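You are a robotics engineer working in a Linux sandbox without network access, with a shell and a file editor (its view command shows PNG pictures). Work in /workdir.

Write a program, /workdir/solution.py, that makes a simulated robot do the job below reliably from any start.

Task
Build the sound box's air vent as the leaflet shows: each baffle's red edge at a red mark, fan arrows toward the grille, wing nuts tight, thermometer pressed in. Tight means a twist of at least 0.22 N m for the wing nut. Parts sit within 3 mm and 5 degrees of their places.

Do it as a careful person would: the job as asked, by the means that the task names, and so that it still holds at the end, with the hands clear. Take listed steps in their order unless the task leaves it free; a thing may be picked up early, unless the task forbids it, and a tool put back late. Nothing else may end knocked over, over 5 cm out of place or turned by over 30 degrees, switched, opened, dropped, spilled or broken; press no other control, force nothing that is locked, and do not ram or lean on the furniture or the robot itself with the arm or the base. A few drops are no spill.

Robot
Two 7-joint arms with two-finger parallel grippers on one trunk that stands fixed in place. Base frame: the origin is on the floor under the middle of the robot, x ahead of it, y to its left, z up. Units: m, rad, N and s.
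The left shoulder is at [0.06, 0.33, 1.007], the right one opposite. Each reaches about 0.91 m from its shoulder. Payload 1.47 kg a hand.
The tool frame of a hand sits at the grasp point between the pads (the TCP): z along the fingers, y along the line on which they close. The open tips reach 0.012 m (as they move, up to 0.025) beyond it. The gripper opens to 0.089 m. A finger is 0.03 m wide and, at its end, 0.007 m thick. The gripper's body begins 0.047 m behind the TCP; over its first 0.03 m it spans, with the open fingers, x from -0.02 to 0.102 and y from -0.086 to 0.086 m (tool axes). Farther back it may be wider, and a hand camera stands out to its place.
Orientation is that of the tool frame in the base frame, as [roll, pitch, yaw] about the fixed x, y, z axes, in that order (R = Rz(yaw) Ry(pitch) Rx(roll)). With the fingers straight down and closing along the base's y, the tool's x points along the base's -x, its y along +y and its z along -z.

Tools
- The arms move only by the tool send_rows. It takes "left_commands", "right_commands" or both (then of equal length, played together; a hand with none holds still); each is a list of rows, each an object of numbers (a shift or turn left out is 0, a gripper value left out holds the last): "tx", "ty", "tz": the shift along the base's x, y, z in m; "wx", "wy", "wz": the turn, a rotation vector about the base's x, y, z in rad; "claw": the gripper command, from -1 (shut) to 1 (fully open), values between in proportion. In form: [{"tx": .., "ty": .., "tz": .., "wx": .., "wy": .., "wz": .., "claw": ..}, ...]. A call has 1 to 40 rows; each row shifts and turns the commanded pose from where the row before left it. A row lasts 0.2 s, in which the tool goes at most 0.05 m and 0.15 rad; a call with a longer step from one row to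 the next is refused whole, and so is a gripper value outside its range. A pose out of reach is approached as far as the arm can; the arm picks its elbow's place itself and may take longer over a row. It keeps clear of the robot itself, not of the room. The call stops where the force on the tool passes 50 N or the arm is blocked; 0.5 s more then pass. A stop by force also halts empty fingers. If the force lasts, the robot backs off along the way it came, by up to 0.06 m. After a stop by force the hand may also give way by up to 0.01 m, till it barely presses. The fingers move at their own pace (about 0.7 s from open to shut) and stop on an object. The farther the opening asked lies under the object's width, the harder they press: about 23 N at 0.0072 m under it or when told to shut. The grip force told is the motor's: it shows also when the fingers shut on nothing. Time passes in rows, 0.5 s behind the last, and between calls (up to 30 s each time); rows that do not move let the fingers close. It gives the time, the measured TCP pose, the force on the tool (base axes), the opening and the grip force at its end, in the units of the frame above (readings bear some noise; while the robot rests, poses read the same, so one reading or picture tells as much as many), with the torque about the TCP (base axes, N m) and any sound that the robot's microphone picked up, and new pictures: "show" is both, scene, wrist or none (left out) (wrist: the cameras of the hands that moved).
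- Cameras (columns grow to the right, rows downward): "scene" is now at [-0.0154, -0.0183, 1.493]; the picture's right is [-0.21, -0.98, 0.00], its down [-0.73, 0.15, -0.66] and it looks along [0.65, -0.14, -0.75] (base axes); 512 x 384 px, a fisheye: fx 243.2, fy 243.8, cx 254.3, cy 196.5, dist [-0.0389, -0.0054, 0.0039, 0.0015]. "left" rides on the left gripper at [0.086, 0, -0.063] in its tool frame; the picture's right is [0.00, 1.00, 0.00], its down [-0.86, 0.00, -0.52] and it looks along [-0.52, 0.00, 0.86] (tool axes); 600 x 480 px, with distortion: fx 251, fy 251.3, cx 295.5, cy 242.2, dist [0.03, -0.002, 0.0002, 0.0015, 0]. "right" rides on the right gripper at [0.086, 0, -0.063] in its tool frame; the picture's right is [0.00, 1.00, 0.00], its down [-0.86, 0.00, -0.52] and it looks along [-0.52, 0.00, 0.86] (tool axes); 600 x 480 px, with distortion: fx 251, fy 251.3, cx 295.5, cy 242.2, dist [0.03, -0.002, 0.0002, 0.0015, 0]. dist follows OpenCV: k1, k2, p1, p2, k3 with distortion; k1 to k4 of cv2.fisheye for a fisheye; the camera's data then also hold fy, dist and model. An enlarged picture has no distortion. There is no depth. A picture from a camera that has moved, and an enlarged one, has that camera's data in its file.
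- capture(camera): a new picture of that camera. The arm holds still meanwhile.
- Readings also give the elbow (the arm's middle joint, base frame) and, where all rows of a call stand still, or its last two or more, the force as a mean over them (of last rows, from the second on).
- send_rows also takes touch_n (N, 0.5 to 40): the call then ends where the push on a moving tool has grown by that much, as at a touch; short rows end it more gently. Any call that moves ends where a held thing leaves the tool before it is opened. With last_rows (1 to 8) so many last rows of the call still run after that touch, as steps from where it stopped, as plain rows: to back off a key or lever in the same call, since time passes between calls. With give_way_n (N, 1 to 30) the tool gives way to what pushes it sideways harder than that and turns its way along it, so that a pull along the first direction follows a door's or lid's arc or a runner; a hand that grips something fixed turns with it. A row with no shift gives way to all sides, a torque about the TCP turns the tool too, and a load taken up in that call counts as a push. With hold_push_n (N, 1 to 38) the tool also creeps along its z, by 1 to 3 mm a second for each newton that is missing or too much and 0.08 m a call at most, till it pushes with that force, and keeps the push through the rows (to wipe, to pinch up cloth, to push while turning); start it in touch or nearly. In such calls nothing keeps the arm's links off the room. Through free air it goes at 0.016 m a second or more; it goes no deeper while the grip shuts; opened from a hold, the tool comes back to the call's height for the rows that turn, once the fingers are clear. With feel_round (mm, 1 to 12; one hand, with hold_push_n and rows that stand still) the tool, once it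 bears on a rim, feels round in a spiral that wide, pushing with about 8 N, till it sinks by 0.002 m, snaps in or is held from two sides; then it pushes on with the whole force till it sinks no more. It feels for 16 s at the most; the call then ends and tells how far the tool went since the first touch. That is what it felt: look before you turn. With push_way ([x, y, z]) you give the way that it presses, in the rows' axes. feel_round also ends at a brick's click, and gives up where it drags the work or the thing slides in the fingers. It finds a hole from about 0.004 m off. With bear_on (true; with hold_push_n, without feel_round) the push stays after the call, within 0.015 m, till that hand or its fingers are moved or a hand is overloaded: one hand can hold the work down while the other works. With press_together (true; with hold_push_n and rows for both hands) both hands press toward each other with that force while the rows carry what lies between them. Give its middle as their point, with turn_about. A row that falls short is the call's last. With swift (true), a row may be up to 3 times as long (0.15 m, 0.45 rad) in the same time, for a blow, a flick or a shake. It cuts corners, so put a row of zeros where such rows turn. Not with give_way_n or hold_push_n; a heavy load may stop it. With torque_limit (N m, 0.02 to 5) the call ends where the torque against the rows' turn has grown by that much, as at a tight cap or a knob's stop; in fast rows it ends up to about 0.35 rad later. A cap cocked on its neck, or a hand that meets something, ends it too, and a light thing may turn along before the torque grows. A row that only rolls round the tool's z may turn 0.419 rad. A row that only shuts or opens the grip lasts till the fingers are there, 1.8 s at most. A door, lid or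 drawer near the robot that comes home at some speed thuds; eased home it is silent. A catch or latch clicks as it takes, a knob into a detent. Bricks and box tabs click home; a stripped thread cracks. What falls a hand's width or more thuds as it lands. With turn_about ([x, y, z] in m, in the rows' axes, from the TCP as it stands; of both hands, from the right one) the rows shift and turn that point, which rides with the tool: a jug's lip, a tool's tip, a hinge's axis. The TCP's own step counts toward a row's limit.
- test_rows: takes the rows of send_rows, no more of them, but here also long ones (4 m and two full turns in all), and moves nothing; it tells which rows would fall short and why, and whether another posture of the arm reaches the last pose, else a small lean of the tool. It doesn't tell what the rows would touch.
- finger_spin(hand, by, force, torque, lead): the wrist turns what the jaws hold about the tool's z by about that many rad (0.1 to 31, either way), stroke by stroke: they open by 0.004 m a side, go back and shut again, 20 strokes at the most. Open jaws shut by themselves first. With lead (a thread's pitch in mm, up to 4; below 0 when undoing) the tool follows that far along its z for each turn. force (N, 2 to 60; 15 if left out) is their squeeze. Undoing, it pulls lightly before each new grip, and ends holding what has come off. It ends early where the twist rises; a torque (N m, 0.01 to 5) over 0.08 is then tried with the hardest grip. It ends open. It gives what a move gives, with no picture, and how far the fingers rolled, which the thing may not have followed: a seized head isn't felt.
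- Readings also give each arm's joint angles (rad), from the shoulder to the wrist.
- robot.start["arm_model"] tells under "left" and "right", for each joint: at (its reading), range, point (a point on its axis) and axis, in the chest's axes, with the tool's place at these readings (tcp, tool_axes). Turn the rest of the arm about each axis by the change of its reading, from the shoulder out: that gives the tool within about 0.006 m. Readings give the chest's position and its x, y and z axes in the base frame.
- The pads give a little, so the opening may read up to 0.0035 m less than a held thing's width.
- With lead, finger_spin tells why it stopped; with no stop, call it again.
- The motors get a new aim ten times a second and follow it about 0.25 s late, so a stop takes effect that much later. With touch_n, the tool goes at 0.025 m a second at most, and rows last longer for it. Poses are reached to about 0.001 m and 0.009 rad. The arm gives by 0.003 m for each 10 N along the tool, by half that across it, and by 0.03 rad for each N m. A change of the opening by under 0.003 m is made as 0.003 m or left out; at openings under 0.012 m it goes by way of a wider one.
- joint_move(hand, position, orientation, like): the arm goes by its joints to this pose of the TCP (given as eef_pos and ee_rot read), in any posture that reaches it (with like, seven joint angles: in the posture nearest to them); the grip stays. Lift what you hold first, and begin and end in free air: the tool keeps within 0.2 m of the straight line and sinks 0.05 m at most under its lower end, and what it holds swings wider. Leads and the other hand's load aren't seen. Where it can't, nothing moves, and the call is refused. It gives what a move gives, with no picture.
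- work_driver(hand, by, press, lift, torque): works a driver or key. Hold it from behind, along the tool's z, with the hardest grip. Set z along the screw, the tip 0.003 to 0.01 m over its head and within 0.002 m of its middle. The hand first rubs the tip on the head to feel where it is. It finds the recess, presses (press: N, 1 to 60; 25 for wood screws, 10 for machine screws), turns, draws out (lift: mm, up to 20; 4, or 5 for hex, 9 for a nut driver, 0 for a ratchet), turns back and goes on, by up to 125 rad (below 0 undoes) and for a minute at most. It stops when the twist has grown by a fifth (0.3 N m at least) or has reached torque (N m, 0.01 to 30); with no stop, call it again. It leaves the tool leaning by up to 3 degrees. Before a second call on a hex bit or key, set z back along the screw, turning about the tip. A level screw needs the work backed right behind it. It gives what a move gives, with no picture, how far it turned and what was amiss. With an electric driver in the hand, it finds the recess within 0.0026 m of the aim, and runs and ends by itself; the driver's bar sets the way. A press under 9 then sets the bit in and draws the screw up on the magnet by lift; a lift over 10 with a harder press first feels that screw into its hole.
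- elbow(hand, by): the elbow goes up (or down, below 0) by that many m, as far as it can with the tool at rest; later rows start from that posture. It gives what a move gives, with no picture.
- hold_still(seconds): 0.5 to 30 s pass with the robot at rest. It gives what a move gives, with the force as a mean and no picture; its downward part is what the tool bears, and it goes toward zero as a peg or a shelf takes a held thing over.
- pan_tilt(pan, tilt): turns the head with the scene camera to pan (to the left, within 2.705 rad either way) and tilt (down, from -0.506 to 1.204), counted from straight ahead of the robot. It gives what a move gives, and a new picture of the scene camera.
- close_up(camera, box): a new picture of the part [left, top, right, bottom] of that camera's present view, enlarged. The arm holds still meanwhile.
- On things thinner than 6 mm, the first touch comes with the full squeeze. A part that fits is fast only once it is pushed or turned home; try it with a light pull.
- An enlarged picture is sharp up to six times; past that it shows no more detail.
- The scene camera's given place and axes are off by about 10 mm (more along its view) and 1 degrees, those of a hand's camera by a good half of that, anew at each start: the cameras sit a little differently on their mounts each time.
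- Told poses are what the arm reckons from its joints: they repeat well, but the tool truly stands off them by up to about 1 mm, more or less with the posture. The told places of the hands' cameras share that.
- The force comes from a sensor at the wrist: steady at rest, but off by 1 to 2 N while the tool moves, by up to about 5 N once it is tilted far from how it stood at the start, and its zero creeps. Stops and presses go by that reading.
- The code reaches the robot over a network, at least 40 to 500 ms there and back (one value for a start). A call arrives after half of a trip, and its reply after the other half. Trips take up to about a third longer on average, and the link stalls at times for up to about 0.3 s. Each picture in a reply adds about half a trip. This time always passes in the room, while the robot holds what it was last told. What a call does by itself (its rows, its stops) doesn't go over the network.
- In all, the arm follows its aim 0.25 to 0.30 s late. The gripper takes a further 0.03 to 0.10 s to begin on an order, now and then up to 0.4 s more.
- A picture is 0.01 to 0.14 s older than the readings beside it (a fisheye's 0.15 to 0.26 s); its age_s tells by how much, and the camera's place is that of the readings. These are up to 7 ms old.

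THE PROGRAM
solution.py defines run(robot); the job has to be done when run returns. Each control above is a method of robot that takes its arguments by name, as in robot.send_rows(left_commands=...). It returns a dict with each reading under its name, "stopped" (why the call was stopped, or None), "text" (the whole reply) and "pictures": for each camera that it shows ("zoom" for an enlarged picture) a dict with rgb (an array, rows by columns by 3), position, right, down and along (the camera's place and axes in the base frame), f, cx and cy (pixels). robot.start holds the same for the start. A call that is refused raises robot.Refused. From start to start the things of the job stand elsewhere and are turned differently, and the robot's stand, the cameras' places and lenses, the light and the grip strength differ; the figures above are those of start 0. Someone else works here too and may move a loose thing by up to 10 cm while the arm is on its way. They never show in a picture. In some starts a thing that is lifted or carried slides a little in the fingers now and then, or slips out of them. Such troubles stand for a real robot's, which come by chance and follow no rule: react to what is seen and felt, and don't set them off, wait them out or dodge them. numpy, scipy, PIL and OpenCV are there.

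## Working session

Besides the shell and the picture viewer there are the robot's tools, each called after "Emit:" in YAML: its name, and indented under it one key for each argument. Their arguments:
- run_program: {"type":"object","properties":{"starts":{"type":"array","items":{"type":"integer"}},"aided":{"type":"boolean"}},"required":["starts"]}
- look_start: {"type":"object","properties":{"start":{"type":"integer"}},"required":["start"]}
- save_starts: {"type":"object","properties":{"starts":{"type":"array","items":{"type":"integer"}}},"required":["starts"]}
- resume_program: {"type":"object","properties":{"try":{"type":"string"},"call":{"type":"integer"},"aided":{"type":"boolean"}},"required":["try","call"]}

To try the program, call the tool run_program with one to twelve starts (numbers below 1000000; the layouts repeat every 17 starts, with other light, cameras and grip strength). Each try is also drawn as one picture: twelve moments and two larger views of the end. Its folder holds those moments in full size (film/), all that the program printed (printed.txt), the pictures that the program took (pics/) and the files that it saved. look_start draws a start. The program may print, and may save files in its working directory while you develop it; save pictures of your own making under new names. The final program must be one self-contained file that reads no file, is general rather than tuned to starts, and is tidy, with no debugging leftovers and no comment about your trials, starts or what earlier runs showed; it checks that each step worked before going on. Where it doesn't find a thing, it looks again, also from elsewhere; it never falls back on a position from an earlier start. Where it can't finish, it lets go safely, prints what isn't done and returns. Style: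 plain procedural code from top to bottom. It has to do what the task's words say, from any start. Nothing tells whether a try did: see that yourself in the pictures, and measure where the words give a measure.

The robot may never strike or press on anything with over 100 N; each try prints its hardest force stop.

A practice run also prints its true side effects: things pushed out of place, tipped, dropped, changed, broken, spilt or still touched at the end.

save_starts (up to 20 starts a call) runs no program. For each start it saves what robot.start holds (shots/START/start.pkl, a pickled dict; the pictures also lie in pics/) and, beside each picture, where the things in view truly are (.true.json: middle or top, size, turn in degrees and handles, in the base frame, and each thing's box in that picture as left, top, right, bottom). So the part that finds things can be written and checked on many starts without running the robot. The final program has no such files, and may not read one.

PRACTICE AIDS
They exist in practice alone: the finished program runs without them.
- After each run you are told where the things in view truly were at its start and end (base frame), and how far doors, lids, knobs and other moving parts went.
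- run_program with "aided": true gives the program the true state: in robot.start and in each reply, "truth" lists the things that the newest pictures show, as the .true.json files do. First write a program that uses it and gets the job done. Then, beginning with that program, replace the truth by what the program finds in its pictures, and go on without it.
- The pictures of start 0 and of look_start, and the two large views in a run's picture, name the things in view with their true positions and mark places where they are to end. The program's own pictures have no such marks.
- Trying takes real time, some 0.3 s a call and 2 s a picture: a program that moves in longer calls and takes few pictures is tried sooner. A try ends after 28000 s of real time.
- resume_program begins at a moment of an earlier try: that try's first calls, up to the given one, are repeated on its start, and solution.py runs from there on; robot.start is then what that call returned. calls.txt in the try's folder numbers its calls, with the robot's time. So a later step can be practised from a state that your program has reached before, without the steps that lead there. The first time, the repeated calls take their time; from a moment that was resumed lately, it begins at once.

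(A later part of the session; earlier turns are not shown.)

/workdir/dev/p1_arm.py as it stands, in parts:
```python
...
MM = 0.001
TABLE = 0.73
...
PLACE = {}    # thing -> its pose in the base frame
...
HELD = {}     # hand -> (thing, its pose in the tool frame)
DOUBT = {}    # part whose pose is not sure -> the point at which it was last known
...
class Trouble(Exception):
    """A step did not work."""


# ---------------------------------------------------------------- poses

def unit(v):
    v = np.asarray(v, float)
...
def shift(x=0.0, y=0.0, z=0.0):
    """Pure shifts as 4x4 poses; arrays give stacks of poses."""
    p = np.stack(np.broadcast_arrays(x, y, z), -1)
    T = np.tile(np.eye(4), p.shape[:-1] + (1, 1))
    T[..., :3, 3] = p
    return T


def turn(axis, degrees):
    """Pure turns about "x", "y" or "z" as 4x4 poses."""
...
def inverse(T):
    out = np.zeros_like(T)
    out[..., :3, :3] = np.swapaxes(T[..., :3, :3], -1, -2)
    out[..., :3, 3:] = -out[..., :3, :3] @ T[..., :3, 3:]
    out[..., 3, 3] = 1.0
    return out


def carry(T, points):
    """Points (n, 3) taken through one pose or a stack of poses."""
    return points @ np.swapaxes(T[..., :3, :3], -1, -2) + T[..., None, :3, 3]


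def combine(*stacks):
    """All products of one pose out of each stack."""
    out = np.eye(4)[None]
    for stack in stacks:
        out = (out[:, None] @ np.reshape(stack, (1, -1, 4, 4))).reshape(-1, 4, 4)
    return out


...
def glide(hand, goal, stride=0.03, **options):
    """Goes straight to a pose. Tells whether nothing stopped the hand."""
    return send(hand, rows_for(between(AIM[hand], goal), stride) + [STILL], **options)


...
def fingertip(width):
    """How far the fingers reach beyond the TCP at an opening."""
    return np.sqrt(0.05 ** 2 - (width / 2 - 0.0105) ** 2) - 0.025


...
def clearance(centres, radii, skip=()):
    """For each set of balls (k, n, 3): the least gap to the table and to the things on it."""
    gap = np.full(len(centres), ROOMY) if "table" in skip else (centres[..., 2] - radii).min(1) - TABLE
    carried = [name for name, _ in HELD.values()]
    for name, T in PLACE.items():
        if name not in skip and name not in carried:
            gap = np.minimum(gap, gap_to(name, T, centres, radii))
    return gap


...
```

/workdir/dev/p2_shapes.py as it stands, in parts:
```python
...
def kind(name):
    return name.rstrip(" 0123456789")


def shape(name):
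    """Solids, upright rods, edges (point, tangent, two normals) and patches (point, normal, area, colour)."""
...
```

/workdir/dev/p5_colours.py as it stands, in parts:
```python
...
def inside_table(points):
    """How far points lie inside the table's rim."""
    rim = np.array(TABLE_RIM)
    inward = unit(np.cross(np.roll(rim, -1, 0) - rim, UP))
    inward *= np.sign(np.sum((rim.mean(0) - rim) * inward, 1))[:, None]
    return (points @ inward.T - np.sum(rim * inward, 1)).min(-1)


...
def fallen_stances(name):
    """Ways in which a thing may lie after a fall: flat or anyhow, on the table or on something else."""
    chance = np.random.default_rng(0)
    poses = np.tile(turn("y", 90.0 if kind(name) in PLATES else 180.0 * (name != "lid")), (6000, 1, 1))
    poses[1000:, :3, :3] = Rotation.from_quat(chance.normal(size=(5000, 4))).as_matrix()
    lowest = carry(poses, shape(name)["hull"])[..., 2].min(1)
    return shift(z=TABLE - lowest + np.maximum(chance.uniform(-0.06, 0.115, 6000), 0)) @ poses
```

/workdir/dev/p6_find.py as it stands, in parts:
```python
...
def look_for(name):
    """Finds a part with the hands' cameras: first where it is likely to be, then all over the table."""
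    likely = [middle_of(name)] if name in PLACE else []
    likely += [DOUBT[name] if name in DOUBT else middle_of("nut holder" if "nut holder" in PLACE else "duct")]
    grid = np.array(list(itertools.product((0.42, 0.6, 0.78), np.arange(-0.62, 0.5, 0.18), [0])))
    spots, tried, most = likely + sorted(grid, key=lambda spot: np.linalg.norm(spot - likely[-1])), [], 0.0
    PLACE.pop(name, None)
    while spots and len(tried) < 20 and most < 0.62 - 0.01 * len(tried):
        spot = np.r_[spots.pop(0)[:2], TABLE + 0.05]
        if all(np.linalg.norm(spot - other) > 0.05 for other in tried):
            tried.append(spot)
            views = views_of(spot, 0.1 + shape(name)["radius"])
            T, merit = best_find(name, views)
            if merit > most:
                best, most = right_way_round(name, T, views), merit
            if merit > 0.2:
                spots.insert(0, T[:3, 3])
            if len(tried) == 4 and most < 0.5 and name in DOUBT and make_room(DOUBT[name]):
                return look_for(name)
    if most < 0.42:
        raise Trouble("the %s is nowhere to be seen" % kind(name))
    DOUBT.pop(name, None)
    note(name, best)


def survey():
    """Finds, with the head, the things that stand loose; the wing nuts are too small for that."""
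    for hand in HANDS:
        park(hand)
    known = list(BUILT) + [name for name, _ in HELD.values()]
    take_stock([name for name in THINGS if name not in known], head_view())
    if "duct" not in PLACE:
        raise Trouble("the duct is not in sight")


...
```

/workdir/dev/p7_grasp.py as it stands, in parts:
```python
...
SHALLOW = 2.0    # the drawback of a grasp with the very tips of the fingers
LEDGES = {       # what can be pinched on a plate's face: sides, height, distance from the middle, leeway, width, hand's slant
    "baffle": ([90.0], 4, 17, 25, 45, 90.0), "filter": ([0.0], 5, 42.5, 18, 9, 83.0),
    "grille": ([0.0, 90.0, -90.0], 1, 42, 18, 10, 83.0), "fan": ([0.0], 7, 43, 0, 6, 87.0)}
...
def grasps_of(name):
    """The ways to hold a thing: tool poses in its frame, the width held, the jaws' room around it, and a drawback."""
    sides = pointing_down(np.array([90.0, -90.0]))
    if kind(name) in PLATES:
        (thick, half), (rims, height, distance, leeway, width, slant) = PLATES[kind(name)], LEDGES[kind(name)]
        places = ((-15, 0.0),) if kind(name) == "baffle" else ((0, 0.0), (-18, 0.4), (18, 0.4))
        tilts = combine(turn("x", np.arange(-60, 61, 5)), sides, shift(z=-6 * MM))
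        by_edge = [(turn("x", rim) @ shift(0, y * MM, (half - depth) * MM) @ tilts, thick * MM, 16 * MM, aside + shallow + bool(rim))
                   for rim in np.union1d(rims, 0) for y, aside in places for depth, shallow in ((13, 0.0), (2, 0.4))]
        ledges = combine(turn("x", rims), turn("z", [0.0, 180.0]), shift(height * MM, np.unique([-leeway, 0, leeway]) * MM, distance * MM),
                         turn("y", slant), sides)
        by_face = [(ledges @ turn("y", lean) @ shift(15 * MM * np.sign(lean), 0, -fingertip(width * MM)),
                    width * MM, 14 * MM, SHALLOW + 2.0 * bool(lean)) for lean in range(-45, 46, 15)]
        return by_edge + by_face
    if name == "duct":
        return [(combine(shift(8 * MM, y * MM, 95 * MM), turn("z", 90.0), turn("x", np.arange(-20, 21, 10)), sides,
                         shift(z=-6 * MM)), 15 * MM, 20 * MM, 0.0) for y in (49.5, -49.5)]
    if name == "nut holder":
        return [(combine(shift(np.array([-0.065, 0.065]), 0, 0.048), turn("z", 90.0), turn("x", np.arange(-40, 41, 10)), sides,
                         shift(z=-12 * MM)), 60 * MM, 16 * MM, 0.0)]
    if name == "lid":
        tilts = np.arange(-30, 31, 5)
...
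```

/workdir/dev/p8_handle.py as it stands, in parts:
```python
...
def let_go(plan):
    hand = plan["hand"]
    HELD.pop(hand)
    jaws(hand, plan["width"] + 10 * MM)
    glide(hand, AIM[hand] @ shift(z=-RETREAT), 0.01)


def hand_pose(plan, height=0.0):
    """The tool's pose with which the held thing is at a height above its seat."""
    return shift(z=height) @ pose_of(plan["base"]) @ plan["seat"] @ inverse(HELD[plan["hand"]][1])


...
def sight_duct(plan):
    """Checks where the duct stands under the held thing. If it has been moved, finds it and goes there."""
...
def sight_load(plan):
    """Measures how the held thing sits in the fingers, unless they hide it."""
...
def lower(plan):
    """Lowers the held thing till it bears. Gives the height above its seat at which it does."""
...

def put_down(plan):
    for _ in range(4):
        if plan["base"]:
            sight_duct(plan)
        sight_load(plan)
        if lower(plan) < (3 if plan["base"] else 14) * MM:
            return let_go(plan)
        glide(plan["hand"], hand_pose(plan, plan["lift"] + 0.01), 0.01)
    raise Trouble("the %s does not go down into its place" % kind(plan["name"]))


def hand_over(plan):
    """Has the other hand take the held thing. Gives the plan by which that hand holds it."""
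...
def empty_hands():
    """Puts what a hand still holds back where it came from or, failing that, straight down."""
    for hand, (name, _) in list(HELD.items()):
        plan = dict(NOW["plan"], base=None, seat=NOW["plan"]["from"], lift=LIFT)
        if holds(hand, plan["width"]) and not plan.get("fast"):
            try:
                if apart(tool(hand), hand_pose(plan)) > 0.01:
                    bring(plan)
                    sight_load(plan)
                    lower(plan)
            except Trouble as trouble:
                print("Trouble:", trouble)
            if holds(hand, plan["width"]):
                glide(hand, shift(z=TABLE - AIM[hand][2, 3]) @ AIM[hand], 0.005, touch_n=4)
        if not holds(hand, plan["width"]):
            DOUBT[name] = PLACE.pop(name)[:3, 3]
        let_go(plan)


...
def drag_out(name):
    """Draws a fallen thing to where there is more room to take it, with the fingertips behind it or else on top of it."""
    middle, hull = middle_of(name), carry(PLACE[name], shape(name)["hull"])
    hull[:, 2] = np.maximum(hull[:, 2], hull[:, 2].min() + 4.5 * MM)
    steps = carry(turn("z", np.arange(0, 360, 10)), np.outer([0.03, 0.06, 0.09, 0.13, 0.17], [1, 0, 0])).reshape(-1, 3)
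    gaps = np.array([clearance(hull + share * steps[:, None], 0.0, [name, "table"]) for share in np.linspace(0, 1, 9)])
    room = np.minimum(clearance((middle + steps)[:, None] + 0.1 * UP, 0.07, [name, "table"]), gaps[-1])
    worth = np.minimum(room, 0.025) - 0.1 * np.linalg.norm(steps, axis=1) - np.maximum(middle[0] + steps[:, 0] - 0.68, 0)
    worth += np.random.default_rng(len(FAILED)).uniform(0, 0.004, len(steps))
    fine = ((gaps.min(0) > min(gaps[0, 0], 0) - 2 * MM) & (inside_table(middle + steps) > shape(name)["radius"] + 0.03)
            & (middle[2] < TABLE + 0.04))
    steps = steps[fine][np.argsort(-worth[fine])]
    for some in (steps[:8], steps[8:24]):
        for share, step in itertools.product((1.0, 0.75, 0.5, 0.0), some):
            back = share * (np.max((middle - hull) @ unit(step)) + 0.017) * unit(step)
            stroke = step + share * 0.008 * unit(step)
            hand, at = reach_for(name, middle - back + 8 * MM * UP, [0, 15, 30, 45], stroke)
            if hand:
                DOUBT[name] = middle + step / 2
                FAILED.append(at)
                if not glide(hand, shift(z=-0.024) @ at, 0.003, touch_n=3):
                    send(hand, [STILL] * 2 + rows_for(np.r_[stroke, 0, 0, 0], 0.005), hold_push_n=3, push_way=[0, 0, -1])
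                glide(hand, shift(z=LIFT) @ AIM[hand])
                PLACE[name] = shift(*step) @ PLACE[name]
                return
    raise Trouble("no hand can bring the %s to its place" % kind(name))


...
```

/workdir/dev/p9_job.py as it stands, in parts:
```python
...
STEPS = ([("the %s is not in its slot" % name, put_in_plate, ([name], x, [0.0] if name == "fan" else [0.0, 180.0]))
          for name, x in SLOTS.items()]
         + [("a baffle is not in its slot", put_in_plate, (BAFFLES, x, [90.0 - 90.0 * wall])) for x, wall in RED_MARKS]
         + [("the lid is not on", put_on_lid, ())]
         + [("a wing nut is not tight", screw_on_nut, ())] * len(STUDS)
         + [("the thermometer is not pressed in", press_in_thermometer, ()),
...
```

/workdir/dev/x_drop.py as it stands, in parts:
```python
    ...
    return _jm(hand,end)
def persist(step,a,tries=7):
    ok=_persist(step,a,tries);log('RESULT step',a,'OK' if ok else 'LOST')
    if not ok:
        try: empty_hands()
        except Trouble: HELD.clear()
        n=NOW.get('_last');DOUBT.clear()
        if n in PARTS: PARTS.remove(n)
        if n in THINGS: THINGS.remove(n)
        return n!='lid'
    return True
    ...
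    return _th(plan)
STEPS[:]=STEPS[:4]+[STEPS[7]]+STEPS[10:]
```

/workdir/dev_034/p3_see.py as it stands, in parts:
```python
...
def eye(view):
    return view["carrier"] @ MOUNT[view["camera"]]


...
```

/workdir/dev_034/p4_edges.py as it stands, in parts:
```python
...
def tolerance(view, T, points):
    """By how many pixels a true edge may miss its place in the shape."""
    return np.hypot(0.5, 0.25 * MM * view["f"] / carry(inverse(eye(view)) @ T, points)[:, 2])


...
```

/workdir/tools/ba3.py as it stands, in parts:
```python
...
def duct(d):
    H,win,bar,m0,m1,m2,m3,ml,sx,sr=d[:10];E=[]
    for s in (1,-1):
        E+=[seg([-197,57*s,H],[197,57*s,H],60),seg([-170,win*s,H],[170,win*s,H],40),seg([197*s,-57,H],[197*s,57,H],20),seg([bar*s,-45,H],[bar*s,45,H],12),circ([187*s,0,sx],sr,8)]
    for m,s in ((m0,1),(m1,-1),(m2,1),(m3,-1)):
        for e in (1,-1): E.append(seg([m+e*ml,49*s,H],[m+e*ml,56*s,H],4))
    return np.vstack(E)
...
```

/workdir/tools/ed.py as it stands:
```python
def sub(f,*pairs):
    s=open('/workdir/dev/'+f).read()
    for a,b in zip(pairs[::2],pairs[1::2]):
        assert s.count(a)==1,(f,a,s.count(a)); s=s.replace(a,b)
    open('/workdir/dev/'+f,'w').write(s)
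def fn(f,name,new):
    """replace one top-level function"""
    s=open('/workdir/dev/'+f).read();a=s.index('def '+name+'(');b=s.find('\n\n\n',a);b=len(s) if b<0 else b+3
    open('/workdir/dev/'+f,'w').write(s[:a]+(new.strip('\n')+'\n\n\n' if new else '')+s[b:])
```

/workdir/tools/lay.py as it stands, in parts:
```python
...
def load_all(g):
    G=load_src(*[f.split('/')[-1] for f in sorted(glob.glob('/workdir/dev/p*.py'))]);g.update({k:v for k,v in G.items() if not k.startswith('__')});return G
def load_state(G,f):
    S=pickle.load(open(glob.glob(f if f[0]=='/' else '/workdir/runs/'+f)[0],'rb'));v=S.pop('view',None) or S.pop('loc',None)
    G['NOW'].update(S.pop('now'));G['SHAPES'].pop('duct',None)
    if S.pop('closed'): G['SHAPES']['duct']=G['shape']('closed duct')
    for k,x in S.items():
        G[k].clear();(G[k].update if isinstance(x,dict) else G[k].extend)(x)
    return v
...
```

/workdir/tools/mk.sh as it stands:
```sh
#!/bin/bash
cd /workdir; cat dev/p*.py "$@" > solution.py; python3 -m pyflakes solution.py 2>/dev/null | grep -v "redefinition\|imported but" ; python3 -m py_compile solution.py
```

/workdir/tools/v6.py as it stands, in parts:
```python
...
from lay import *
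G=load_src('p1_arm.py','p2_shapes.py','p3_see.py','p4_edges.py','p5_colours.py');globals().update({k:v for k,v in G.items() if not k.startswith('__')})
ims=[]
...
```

```bash
cd /workdir; python3 - <<'E'
import sys;sys.path.insert(0,'tools')
from ed import *
sub('p7_grasp.py','"baffle": ([90.0], 4, 17, 25, 45, 90.0)','"baffle": ([90.0], 0, 19, 15, 55, 90.0)',
'''        ledges = combine(turn("x", rims), turn("z", [0.0, 180.0]), shift(height * MM, np.unique([-leeway, 0, leeway]) * MM, distance * MM),
                         turn("y", slant), sides)
        by_face = [(ledges @ turn("y", lean) @ shift(15 * MM * np.sign(lean), 0, -fingertip(width * MM)),
                    width * MM, 14 * MM, SHALLOW + 2.0 * bool(lean)) for lean in range(-45, 46, 15)]
''','''        ledges = combine(turn("z", [0.0, 180.0]), shift(height * MM, np.unique([-leeway, 0, leeway]) * MM, distance * MM),
                         turn("y", slant), sides)
        by_face = [(turn("x", rim) @ ledges @ turn("y", lean) @ shift(15 * MM * np.sign(lean), 0, -fingertip(width * MM)),
                    width * MM, 14 * MM, SHALLOW + bool(rim) + 1.5 * bool(lean)) for rim in rims for lean in range(-45, 46, 15)]
''')
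sub('p4_edges.py','''view["f"] / carry(inverse(eye(view)) @ T, points)[:, 2])''','''view["f"] / np.maximum(carry(inverse(eye(view)) @ T, points)[:, 2], 0.02))''')
fn('p8_handle.py','put_down','''
def put_down(plan):
    """Sets the held thing into its seat. Where it bears too high, tries again, then a little to each side."""
    for x, y in ((0, 0), (0, 0), (0, 2.5), (0, -2.5), (2, 0), (-2, 0), (0, 5), (0, -5)):
        if plan["base"]:
            sight_duct(plan)
        sight_load(plan)
        if lower(dict(plan, seat=plan["seat"] @ shift(x * MM, y * MM))) < (3 if plan["base"] else 14) * MM:
            return let_go(plan)
        glide(plan["hand"], hand_pose(plan, plan["lift"] + 0.01), 0.01)
    raise Trouble("the %s does not go down into its place" % kind(plan["name"]))
''')
sub('p8_handle.py','''    fine = ((gaps.min(0) > min(gaps[0, 0], 0) - 2 * MM) & (inside_table(middle + steps) > shape(name)["radius"] + 0.03)
            & (middle[2] < TABLE + 0.04))''','''    fine = ((gaps.min(0) > min(gaps[0, 0], 0) - 2 * MM) & (inside_table(hull + steps[:, None]).min(1) > 0.03)
            & (middle[2] < TABLE + 0.04))''')
sub('p6_find.py','''    """Finds, with the head, the things that stand loose; the wing nuts are too small for that."""''',
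'''    """Finds, with the head, the things that stand loose; the nuts are too small for that, and a fallen lid may hide the duct."""''',
'''[name for name, _ in HELD.values()]
''','''[name for name, _ in HELD.values()] + ["duct"] * ("lid" in DOUBT and "duct" in PLACE)
''','raise Trouble("the %s is nowhere','raise Lost("the %s is nowhere')
sub('p1_arm.py','''    """A step did not work."""
''','''    """A step did not work."""


class Lost(Trouble):
    """A search of the whole table did not find a part."""
''')
sub('p9_job.py','tries=6','tries=10','''            print("Trouble:", trouble)
    return False''','''            print("Trouble:", trouble)
            if isinstance(trouble, Lost) and attempt > 1:
                break
    return False''')
sub('p5_colours.py','Rotation.from_quat(chance.normal(size=(5000, 4)))','Rotation.from_quat(chance.normal([0, 0, 0, 12 * (name == "lid")], size=(5000, 4)))')
sub('x_drop.py','''STEPS[:]=STEPS[:4]+[STEPS[7]]+STEPS[10:]''','''STEPS[:]=[STEPS[3],STEPS[7]]
class _Out(BaseException): pass
_c2=call;_run=run
def call(control,**a):
    if _time.time()-_T0>2500: raise _Out
    return _c2(control,**a)
def run(robot):
    try: _run(robot)
    except _Out: print('time cap')''','def persist(step,a,tries=7)','def persist(step,a,tries=4)')
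E
cat > /tmp/t.py <<'E'
import sys,time;sys.path.insert(0,'tools')
import warnings;warnings.filterwarnings('ignore','Gimbal')
from lay import *
G=load_all(globals())
def fmt(T): return '(%.1f %.1f %.1f | %.1f %.1f %.1f)'%(*(T[:3,3]*1e3),*Rotation.from_matrix(T[:3,:3]).as_euler('xyz',degrees=True))
for n in ('park','jaws','go_near'): G[n]=lambda *a:None
G['glide']=lambda h,T,*a,**k:print('   glide',h,fmt(T));G['send']=lambda h,r,**k:print('   rows',len(r),r[-1])
for s,name in ((2,'lid'),(14,'lid'),(4,'thermometer'),(9,'thermometer')):
    f=sorted(glob.glob('/workdir/runs/040_start%d/trouble*.pkl'%s),key=lambda f:int(f.split('_')[-1][:-4]))[-1]
    load_state(G,f);t=time.time();print(s,name,fmt(PLACE[name]),fmt(inverse(PLACE['duct'])@PLACE[name]))
    try: drag_out(name)
    except Trouble as e: print(e)
    print('%.1fs'%(time.time()-t))
E
OMP_NUM_THREADS=1 python3 /tmp/t.py
```

```text
2 lid (519.7 -9.9 730.2 | -0.4 -0.1 74.9) (0.5 127.9 0.4 | -0.4 -0.1 -1.0)
   glide left (630.6 199.3 747.6 | 135.0 0.0 -0.0)
   rows 10 {'tx': -0.002375000000000002, 'ty': -0.004113620667976082, 'tz': 0.0, 'wx': 0.0, 'wy': 0.0, 'wz': 0.0}
   glide left (300.0 600.0 1090.0 | -180.0 20.0 115.0)
2.1s
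14 lid (524.3 -30.2 730.6 | -0.2 -0.2 -101.3) (21.6 -118.0 0.6 | -0.2 -0.2 -0.6)
   glide right (558.2 -39.4 748.0 | -135.0 0.0 -120.0)
   rows 9 {'tx': -0.004564221300960126, 'ty': 0.0016612406961532488, 'tz': 0.0, 'wx': 0.0, 'wy': 0.0, 'wz': 0.0}
   glide right (300.0 -600.0 1090.0 | 180.0 20.0 -115.0)
19.8s
4 thermometer (695.3 22.3 750.5 | 91.0 0.0 145.3) (16.4 -96.9 20.1 | 90.9 -0.0 57.2)
no hand can bring the thermometer to its place
33.9s
9 thermometer (760.5 -137.3 751.0 | 91.0 -0.0 90.5) (-151.8 -51.9 20.7 | 91.1 0.0 -0.3)
no hand can bring the thermometer to its place
20.6s
```

```bash
cd /workdir; tools/mk.sh dev/x_log.py dev/x_drop.py
```

```text
(no output)
```

Emit:
run_program:
  starts: [0,2,4,7,26]
  aided: true

```text
start 0: the program ran to its end; ended at 819 s after 327 calls; force stops 0; side effects: none; picture: runs/041_start0/film.png
truly, at the start (base frame, m): plywood duct middle [0.694, -0.141, 0.79], turned -92.0 degrees; green grille middle [0.572, -0.469, 0.781], turned -91.0 degrees; fan middle [0.553, -0.639, 0.776], turned 155.0 degrees; baffle board middle [0.607, 0.282, 0.781], turned -119.0 degrees; baffle board middle [0.583, 0.238, 0.781], turned -119.0 degrees; baffle board middle [0.559, 0.194, 0.781], turned -119.0 degrees; baffle board middle [0.535, 0.151, 0.781], turned -119.0 degrees; dust filter middle [0.573, -0.409, 0.781], turned -91.0 degrees; duct lid middle [0.536, -0.137, 0.746], turned -94.0 degrees; wing nut middle [0.794, -0.401, 0.799], turned -11.0 degrees; dial thermometer middle [0.673, -0.64, 0.742], turned 171.0 degrees; baffle holder middle [0.571, 0.216, 0.741], turned -119.0 degrees
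truly, at the end (base frame, m): plywood duct middle [0.679, -0.121, 0.79], turned -89.0 degrees; green grille middle [0.572, -0.469, 0.781], turned -91.0 degrees; fan middle [0.553, -0.639, 0.776], turned 155.0 degrees; baffle board middle [0.607, 0.282, 0.781], turned -119.0 degrees; baffle board middle [0.583, 0.238, 0.781], turned -119.0 degrees; baffle board middle [0.559, 0.194, 0.781], turned -119.0 degrees; baffle board middle [0.681, -0.209, 0.786], turned 90.0 degrees; dust filter middle [0.573, -0.409, 0.781], turned -91.0 degrees; duct lid middle [0.507, -0.106, 0.746], turned -87.0 degrees; wing nut middle [0.794, -0.401, 0.799], turned -11.0 degrees; wing nut middle [0.783, -0.455, 0.799], turned -11.0 degrees; dial thermometer middle [0.673, -0.64, 0.742], turned 171.0 degrees; fan holder middle [0.572, -0.474, 0.741], turned -91.0 degrees
Trouble: injected drop
Trouble: injected drop
Trouble: the fingers did not close on the lid
Trouble: the fingers did not close on the lid
Trouble: the fingers did not close on the lid
Not done: the lid is not on

start 2: the program ran to its end; ended at 576 s after 262 calls; force stops 0; side effects: none; picture: runs/041_start2/film.png
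truly, at the start (base frame, m): plywood duct middle [0.645, -0.036, 0.79], turned -104.0 degrees; green grille middle [0.522, -0.385, 0.781], turned -95.0 degrees; fan middle [0.516, -0.45, 0.78], turned 85.0 degrees; baffle board middle [0.548, 0.39, 0.781], turned -114.0 degrees; baffle board middle [0.528, 0.344, 0.781], turned -114.0 degrees; baffle board middle [0.508, 0.299, 0.781], turned -114.0 degrees; baffle board middle [0.488, 0.253, 0.781], turned -114.0 degrees; dust filter middle [0.528, -0.326, 0.781], turned -95.0 degrees; duct lid middle [0.435, -0.01, 0.746], turned -90.0 degrees; wing nut middle [0.65, -0.37, 0.799], turned -6.0 degrees; dial thermometer middle [0.8, -0.312, 0.742], turned 174.0 degrees; baffle holder middle [0.518, 0.321, 0.741], turned -114.0 degrees
truly, at the end (base frame, m): plywood duct middle [0.646, -0.036, 0.79], turned -104.0 degrees; green grille middle [0.522, -0.385, 0.781], turned -95.0 degrees; fan middle [0.516, -0.45, 0.78], turned 85.0 degrees; baffle board middle [0.624, -0.122, 0.786], turned -104.0 degrees; baffle board middle [0.528, 0.344, 0.781], turned -114.0 degrees; baffle board middle [0.508, 0.299, 0.781], turned -114.0 degrees; baffle board middle [0.488, 0.253, 0.781], turned -114.0 degrees; dust filter middle [0.528, -0.326, 0.781], turned -95.0 degrees; duct lid middle [0.645, -0.036, 0.851], turned -104.0 degrees; wing nut middle [0.657, -0.315, 0.799], turned -6.0 degrees; wing nut middle [0.65, -0.37, 0.799], turned -6.0 degrees; dial thermometer middle [0.8, -0.312, 0.742], turned 174.0 degrees; fan holder middle [0.522, -0.39, 0.741], turned -95.0 degrees
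Trouble: injected drop
Trouble: injected drop
The air vent is built.

start 4: the program ran to its end; ended at 1457 s after 546 calls; force stops 0; side effects: none; picture: runs/041_start4/film.png
truly, at the start (base frame, m): plywood duct middle [0.599, 0.008, 0.79], turned -93.0 degrees; green grille middle [0.53, -0.33, 0.781], turned -90.0 degrees; fan middle [0.506, -0.53, 0.776], turned -11.0 degrees; baffle board middle [0.579, 0.445, 0.781], turned -61.0 degrees; baffle board middle [0.603, 0.401, 0.781], turned -61.0 degrees; baffle board middle [0.628, 0.357, 0.781], turned -61.0 degrees; baffle board middle [0.652, 0.313, 0.781], turned -61.0 degrees; dust filter middle [0.53, -0.27, 0.781], turned -90.0 degrees; duct lid middle [0.452, 0.003, 0.746], turned -91.0 degrees; wing nut middle [0.641, -0.266, 0.799], turned 1.0 degrees; wing nut middle [0.641, -0.321, 0.799], turned 1.0 degrees; dial thermometer middle [0.784, -0.374, 0.742], turned 119.0 degrees; baffle holder middle [0.616, 0.379, 0.741], turned -61.0 degrees; fan holder middle [0.53, -0.335, 0.741], turned -90.0 degrees
truly, at the end (base frame, m): plywood duct middle [0.599, 0.008, 0.79], turned -93.0 degrees; green grille middle [0.53, -0.33, 0.781], turned -90.0 degrees; fan middle [0.506, -0.53, 0.776], turned -11.0 degrees; baffle board middle [0.579, 0.445, 0.781], turned -61.0 degrees; baffle board middle [0.603, 0.401, 0.781], turned -61.0 degrees; baffle board middle [0.628, 0.357, 0.781], turned -61.0 degrees; baffle board middle [0.596, -0.08, 0.786], turned -93.0 degrees; dust filter middle [0.53, -0.27, 0.781], turned -90.0 degrees; duct lid middle [0.572, 0.003, 0.86], turned -91.0 degrees; wing nut middle [0.641, -0.266, 0.799], turned 1.0 degrees; wing nut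 middle [0.641, -0.321, 0.799], turned 1.0 degrees; dial thermometer middle [0.784, -0.374, 0.742], turned 119.0 degrees
Trouble: injected drop
Trouble: injected drop
Trouble: the lid is not where it was
Trouble: the lid is nowhere to be seen
Not done: the lid is not on

start 7: the program ran to its end; ended at 577 s after 233 calls; force stops 0; side effects: none; picture: runs/041_start7/film.png
truly, at the start (base frame, m): plywood duct middle [0.62, -0.136, 0.79], turned -103.0 degrees; green grille middle [0.458, -0.48, 0.781], turned -82.0 degrees; fan middle [0.677, -0.651, 0.776], turned 8.0 degrees; baffle board middle [0.484, 0.281, 0.781], turned -59.0 degrees; baffle board middle [0.51, 0.238, 0.781], turned -59.0 degrees; baffle board middle [0.535, 0.195, 0.781], turned -59.0 degrees; baffle board middle [0.561, 0.152, 0.781], turned -59.0 degrees; dust filter middle [0.45, -0.421, 0.781], turned -82.0 degrees; duct lid middle [0.444, -0.117, 0.746], turned -91.0 degrees; wing nut middle [0.588, -0.41, 0.799], turned 6.0 degrees; wing nut middle [0.594, -0.465, 0.799], turned 6.0 degrees; dial thermometer middle [0.6, -0.525, 0.773], turned -84.0 degrees; baffle holder middle [0.522, 0.217, 0.741], turned -59.0 degrees
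truly, at the end (base frame, m): plywood duct middle [0.62, -0.136, 0.79], turned -103.0 degrees; green grille middle [0.458, -0.48, 0.781], turned -82.0 degrees; fan middle [0.677, -0.651, 0.776], turned 8.0 degrees; baffle board middle [0.484, 0.281, 0.781], turned -59.0 degrees; baffle board middle [0.51, 0.238, 0.781], turned -59.0 degrees; baffle board middle [0.535, 0.195, 0.781], turned -59.0 degrees; baffle board middle [0.6, -0.222, 0.786], turned 77.0 degrees; dust filter middle [0.45, -0.421, 0.781], turned -82.0 degrees; duct lid middle [0.621, -0.136, 0.851], turned -103.0 degrees; wing nut middle [0.588, -0.41, 0.799], turned 6.0 degrees; wing nut middle [0.594, -0.465, 0.799], turned 6.0 degrees; dial thermometer middle [0.6, -0.525, 0.773], turned -84.0 degrees; fan holder middle [0.459, -0.485, 0.741], turned -82.0 degrees; wing nut holder middle [0.595, -0.47, 0.762], turned -84.0 degrees
Trouble: injected drop
Trouble: injected drop
The air vent is built.

start 26: the program ran to its end; ended at 580 s after 274 calls; force stops 0; side effects: none; picture: runs/041_start26/film.png
truly, at the start (base frame, m): plywood duct middle [0.717, 0.014, 0.79], turned -87.0 degrees; green grille middle [0.631, -0.322, 0.781], turned -89.0 degrees; fan middle [0.53, -0.383, 0.776], turned 156.0 degrees; baffle board middle [0.731, 0.422, 0.781], turned -98.0 degrees; baffle board middle [0.724, 0.372, 0.781], turned -98.0 degrees; baffle board middle [0.716, 0.323, 0.781], turned -98.0 degrees; baffle board middle [0.709, 0.274, 0.781], turned -98.0 degrees; dust filter middle [0.631, -0.262, 0.781], turned -89.0 degrees; duct lid middle [0.549, 0.011, 0.746], turned -88.0 degrees; wing nut middle [0.751, -0.248, 0.799], turned -2.0 degrees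; dial thermometer middle [0.714, -0.499, 0.742], turned 81.0 degrees; fan holder middle [0.631, -0.327, 0.741], turned -89.0 degrees; wing nut holder middle [0.748, -0.308, 0.762], turned -92.0 degrees
truly, at the end (base frame, m): plywood duct middle [0.707, 0.014, 0.79], turned -90.0 degrees; green grille middle [0.631, -0.322, 0.781], turned -89.0 degrees; fan middle [0.53, -0.383, 0.776], turned 156.0 degrees; baffle board middle [0.731, 0.422, 0.781], turned -98.0 degrees; baffle board middle [0.707, -0.074, 0.786], turned 90.0 degrees; baffle board middle [0.716, 0.323, 0.781], turned -98.0 degrees; baffle board middle [0.709, 0.274, 0.781], turned -98.0 degrees; dust filter middle [0.631, -0.262, 0.781], turned -89.0 degrees; duct lid middle [0.707, 0.014, 0.851], turned -90.0 degrees; wing nut middle [0.751, -0.248, 0.799], turned -2.0 degrees; wing nut middle [0.748, -0.303, 0.799], turned -2.0 degrees; dial thermometer middle [0.714, -0.499, 0.742], turned 81.0 degrees
Trouble: injected drop
Trouble: injected drop
The air vent is built.
```

```bash
cd /workdir && ls && ls runs | tail -15 && wc -l dev/*.py
```

```text
__pycache__
dev
dev_016
dev_029
dev_034
pics
runs
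shots
sol_034.py
solution.py
start0
tools
039_start9
040_start0
040_start1
040_start11
040_start14
040_start2
040_start4
040_start6
040_start7
040_start9
041_start0
041_start2
041_start26
041_start4
041_start7
   443 dev/p1_arm.py
   221 dev/p2_shapes.py
    90 dev/p3_see.py
   183 dev/p4_edges.py
   223 dev/p5_colours.py
   185 dev/p6_find.py
   220 dev/p7_grasp.py
   281 dev/p8_handle.py
   248 dev/p9_job.py
    21 dev/x1.py
    44 dev/x2.py
    28 dev/x3.py
    28 dev/x4.py
    37 dev/x5.py
    63 dev/x_base.py
    46 dev/x_drop.py
    61 dev/x_log.py
    36 dev/x_nut.py
     5 dev/x_resume.py
  2463 total
```

```bash
cd /workdir && cat tools/lg.sh; tools/lg.sh 041_start0 170 | tail -50
```

```text
#!/bin/bash
# lg.sh RUN : short log
grep -v "  \. joint.*  $\|  \. hold\|fit follow.*('s'\|pan_t\|fit anchor" /workdir/runs/$1/log.txt | grep -v "  \. send_ . *(.*  $" | sed 's/stopped in row//; s/the force on the tool changed.*as the tool got/force/' | cut -c1-${2:-200}
[167 383]   . send_ l {'touch_n': 12} (468.8 -6.7 973.1 | 127.6 27.1 -30.8) F [0.6, -0.8, -0.5] M [0.04, 0.02, -0.14] w 17.9 g 22.6  
[172 390] fit follow duct [('l', 172)] share 0.87 d (0.2 1.8 0.1 | 0.1 -0.1 0.3) ERR(1.3 2.5 0.2 yaw -0 tilt 0/0)
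[175 390] fit sight_load baffle 1 [('l', 173), ('r', 174), ('s', 175)] share 0.71 d (-1.7 0.2 2.2 | 0.4 -0.3 0.4) ERR(-0.8 1.5 1.1 yaw 1 tilt 1/0)
[175 390] fit sight_load baffle 1 [('l', 173), ('r', 174), ('s', 175)] share 0.70 d (0.0 0.0 6.0 | 0.0 -0.0 0.1) ERR(-0.8 1.5 1.1 yaw 1 tilt 1/0)
[176 402]   . send_ l {'touch_n': 5} (691.7 -207.2 935.8 | 179.5 -49.9 0.8) F [0.4, -0.9, 0.7] M [0.08, 0.16, 0.14] w 17.9 g 23.1  
[177 410]   . send_ l {'touch_n': 5} (692.1 -207.7 834.2 | 179.7 -49.6 0.5) F [0.0, -1.7, 3.8] M [0.09, 0.38, 0.19] w 17.9 g 22.7  
[177 410] LOWER baffle 1 1.4
[180 414] fit follow baffle 1 [('l', 180)] share 0.96 d (0.2 -0.7 0.1 | -0.1 0.1 -0.5) ERR(-0.4 0.8 0.2 yaw 0 tilt 0/0)
[180 414] RESULT step (['baffle 1', 'baffle 2', 'baffle 3', 'baffle 4'], -88, [0.0]) OK
[180 414] STEP 7 put_on_lid () real 818 cpu 243 MB 274
[180 414] PLAN  lid right to duct cost 0.3 grasp (-4.3 0.0 38.7 | 180.0 -10.0 0.0) 0.1s
[191 430] fit follow lid [('r', 191)] share 0.96 d (-0.6 -1.8 -0.5 | 0.0 0.2 -0.0) ERR(-0.4 0.2 0.8 yaw -1 tilt 0/0)
[192 432]   . send_ r {'touch_n': 6} (534.0 -148.9 813.5 | 179.6 -10.0 85.2) F [-1.0, 0.0, -0.4] M [0.02, -0.14, -0.01] w 40.0 g 0.1  
[193 436]   . send_ r {'touch_n': 4} (535.2 -140.3 768.9 | 179.6 -10.0 85.2) F [-1.0, -0.3, -0.2] M [0.05, -0.13, -0.02] w 40.0 g 0.0  
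[195 439]   . send_ r {'touch_n': 12} (535.1 -140.8 799.0 | 179.6 -10.0 85.2) F [-1.4, -0.3, -2.6] M [0.05, -0.2, -0.03] w 17.9 g 23.8  
[199 446] RESULT dropped lid [ 0.574 -0.134  0.927]
[199 446] TROUBLE injected drop
[214 460] SEARCH lid [214] ['0.43', '0.43', '0.42'] (518.6 -114.6 730.0 | 0.0 0.0 -87.6) ERR(11.6 -8.6 0.5 yaw -1 tilt 0/180) 6.2s
[214 460] FOLLOW lid False
[214 460] SEARCH lid [214] ['0.43', '0.43', '0.42'] (518.6 -114.6 730.0 | 0.0 0.0 -87.6) ERR(11.6 -8.6 0.5 yaw -1 tilt 0/180) 13.2s
[226 506] SEARCH lid [220, 223, 226] ['0.32', '0.31', '0.31'] (509.2 -121.2 730.6 | -0.1 0.0 92.5) ERR(2.1 -15.2 1.1 yaw -0 tilt 0/180) 14.1s
[226 506] SEARCH lid [220, 223, 226] ['0.90', '0.89', '0.82'] (507.4 -105.9 753.9 | -0.2 -0.1 92.5) ERR(0.4 0.1 24.4 yaw -1 tilt 0/180) 17.3s
[226 506] STEP 7 put_on_lid () real 1024 cpu 336 MB 274
[226 506] PLAN  lid right to duct cost 0.3 grasp (-4.3 0.0 38.7 | 180.0 -10.0 0.0) 0.2s
[232 543] fit follow lid [('r', 232)] share 0.89 d (-0.7 -0.2 0.3 | -0.0 0.0 -0.1) ERR(-0.3 -0.1 24.7 yaw -1 tilt 0/180)
[233 546]   . send_ r {'touch_n': 6} (507.9 -118.4 837.2 | 179.7 -10.3 92.4) F [-1.2, -0.1, -0.4] M [0.02, -0.17, -0.03] w 39.7 g 0.0  
[234 550]   . send_ r {'touch_n': 4} (507.1 -110.0 792.3 | 179.7 -10.3 92.4) F [-1.2, -0.5, -0.1] M [0.07, -0.17, -0.02] w 39.7 g 0.0  
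[237 554] TROUBLE the fingers did not close on the lid
[262 610] SEARCH lid [256, 259, 262] ['0.21', '0.21', '0.21'] (510.4 -122.7 729.9 | -0.0 0.1 92.3) ERR(3.4 -16.7 0.4 yaw -1 tilt 0/180) 12.9s
[262 610] SEARCH lid [256, 259, 262] ['0.37', '0.30', '0.29'] (508.3 -113.4 750.8 | 2.2 2.2 -87.3) ERR(0.7 -8.1 21.3 yaw -0 tilt 3/180) 16.3s
[262 610] fit best_find lid [('r', 256), ('r', 259), ('r', 262)] share 0.60 d (-1.0 7.9 3.5 | -2.3 1.4 -0.3) ERR(0.1 0.5 24.7 yaw -1 tilt 1/180)
[274 654] SEARCH lid [268, 271, 274] ['0.26', '0.23', '0.22'] (517.7 -127.1 728.2 | -0.4 0.0 92.4) ERR(10.6 -21.1 -1.3 yaw -1 tilt 0/180) 10.9s
[274 654] SEARCH lid [268, 271, 274] ['0.54', '0.36', '0.36'] (506.6 -92.3 753.8 | 1.1 -0.0 -87.6) ERR(-0.7 13.7 24.3 yaw -1 tilt 1/180) 15.7s
[274 654] fit best_find lid [('r', 268), ('r', 271), ('r', 274)] share 0.55 d (0.0 -0.4 0.0 | 0.0 0.0 0.0) ERR(-0.7 13.3 24.3 yaw -1 tilt 1/180)
[274 654] STEP 7 put_on_lid () real 1289 cpu 509 MB 274
[274 654] PLAN  lid right to duct cost 0.3 grasp (-4.3 0.0 38.7 | 180.0 -10.0 0.0) 0.1s
[280 694] fit follow lid [('r', 280)] share 0.77 d (0.5 -1.2 -0.0 | 0.1 0.2 -0.1) ERR(0.6 -0.7 24.7 yaw -1 tilt 0/180)
[281 697]   . send_ r {'touch_n': 6} (506.8 -95.1 836.7 | -179.5 -9.8 -87.5) F [-0.7, 0.0, -0.2] M [0.0, -0.09, 0.02] w 39.7 g 0.1  
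[282 700]   . send_ r {'touch_n': 4} (508.1 -102.2 792.8 | -179.5 -9.8 -87.5) F [-0.7, 0.1, -0.1] M [0.0, -0.09, 0.02] w 39.7 g 0.0  
[285 705] TROUBLE the fingers did not close on the lid
[310 761] SEARCH lid [304, 307, 310] ['0.28', '0.27', '0.27'] (510.3 -123.0 730.2 | 0.1 -0.0 -87.6) ERR(3.2 -17.0 0.7 yaw -1 tilt 0/180) 13.1s
[310 761] SEARCH lid [304, 307, 310] ['0.46', '0.40', '0.32'] (509.0 -107.7 747.7 | 5.7 -0.7 -87.8) ERR(0.4 -1.5 18.1 yaw -1 tilt 6/180) 15.9s
[310 761] fit best_find lid [('r', 304), ('r', 307), ('r', 310)] share 0.72 d (-1.6 1.9 6.5 | 0.4 5.9 0.1) ERR(0.5 0.3 24.7 yaw -1 tilt 0/180)
[310 761] STEP 7 put_on_lid () real 1469 cpu 630 MB 274
[310 761] PLAN  lid right to duct cost 0.9 grasp (-4.3 -0.0 38.7 | 180.0 10.0 180.0) 0.1s
[316 799] fit follow lid [('r', 316)] share 0.83 d (-0.5 0.4 0.1 | -0.0 -0.1 0.0) ERR(-0.1 0.7 24.8 yaw -1 tilt 0/180)
[317 802]   . send_ r {'touch_n': 6} (506.5 -93.7 837.4 | -179.9 10.0 92.2) F [-0.6, -0.3, -0.4] M [0.05, -0.08, 0.02] w 40.3 g 0.1  
[318 806]   . send_ r {'touch_n': 4} (506.3 -102.2 793.2 | -179.9 10.0 92.2) F [-0.5, -0.2, 0.0] M [0.04, -0.07, 0.02] w 40.0 g 0.0  
[321 810] TROUBLE the fingers did not close on the lid
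[321 810] RESULT step () LOST
```

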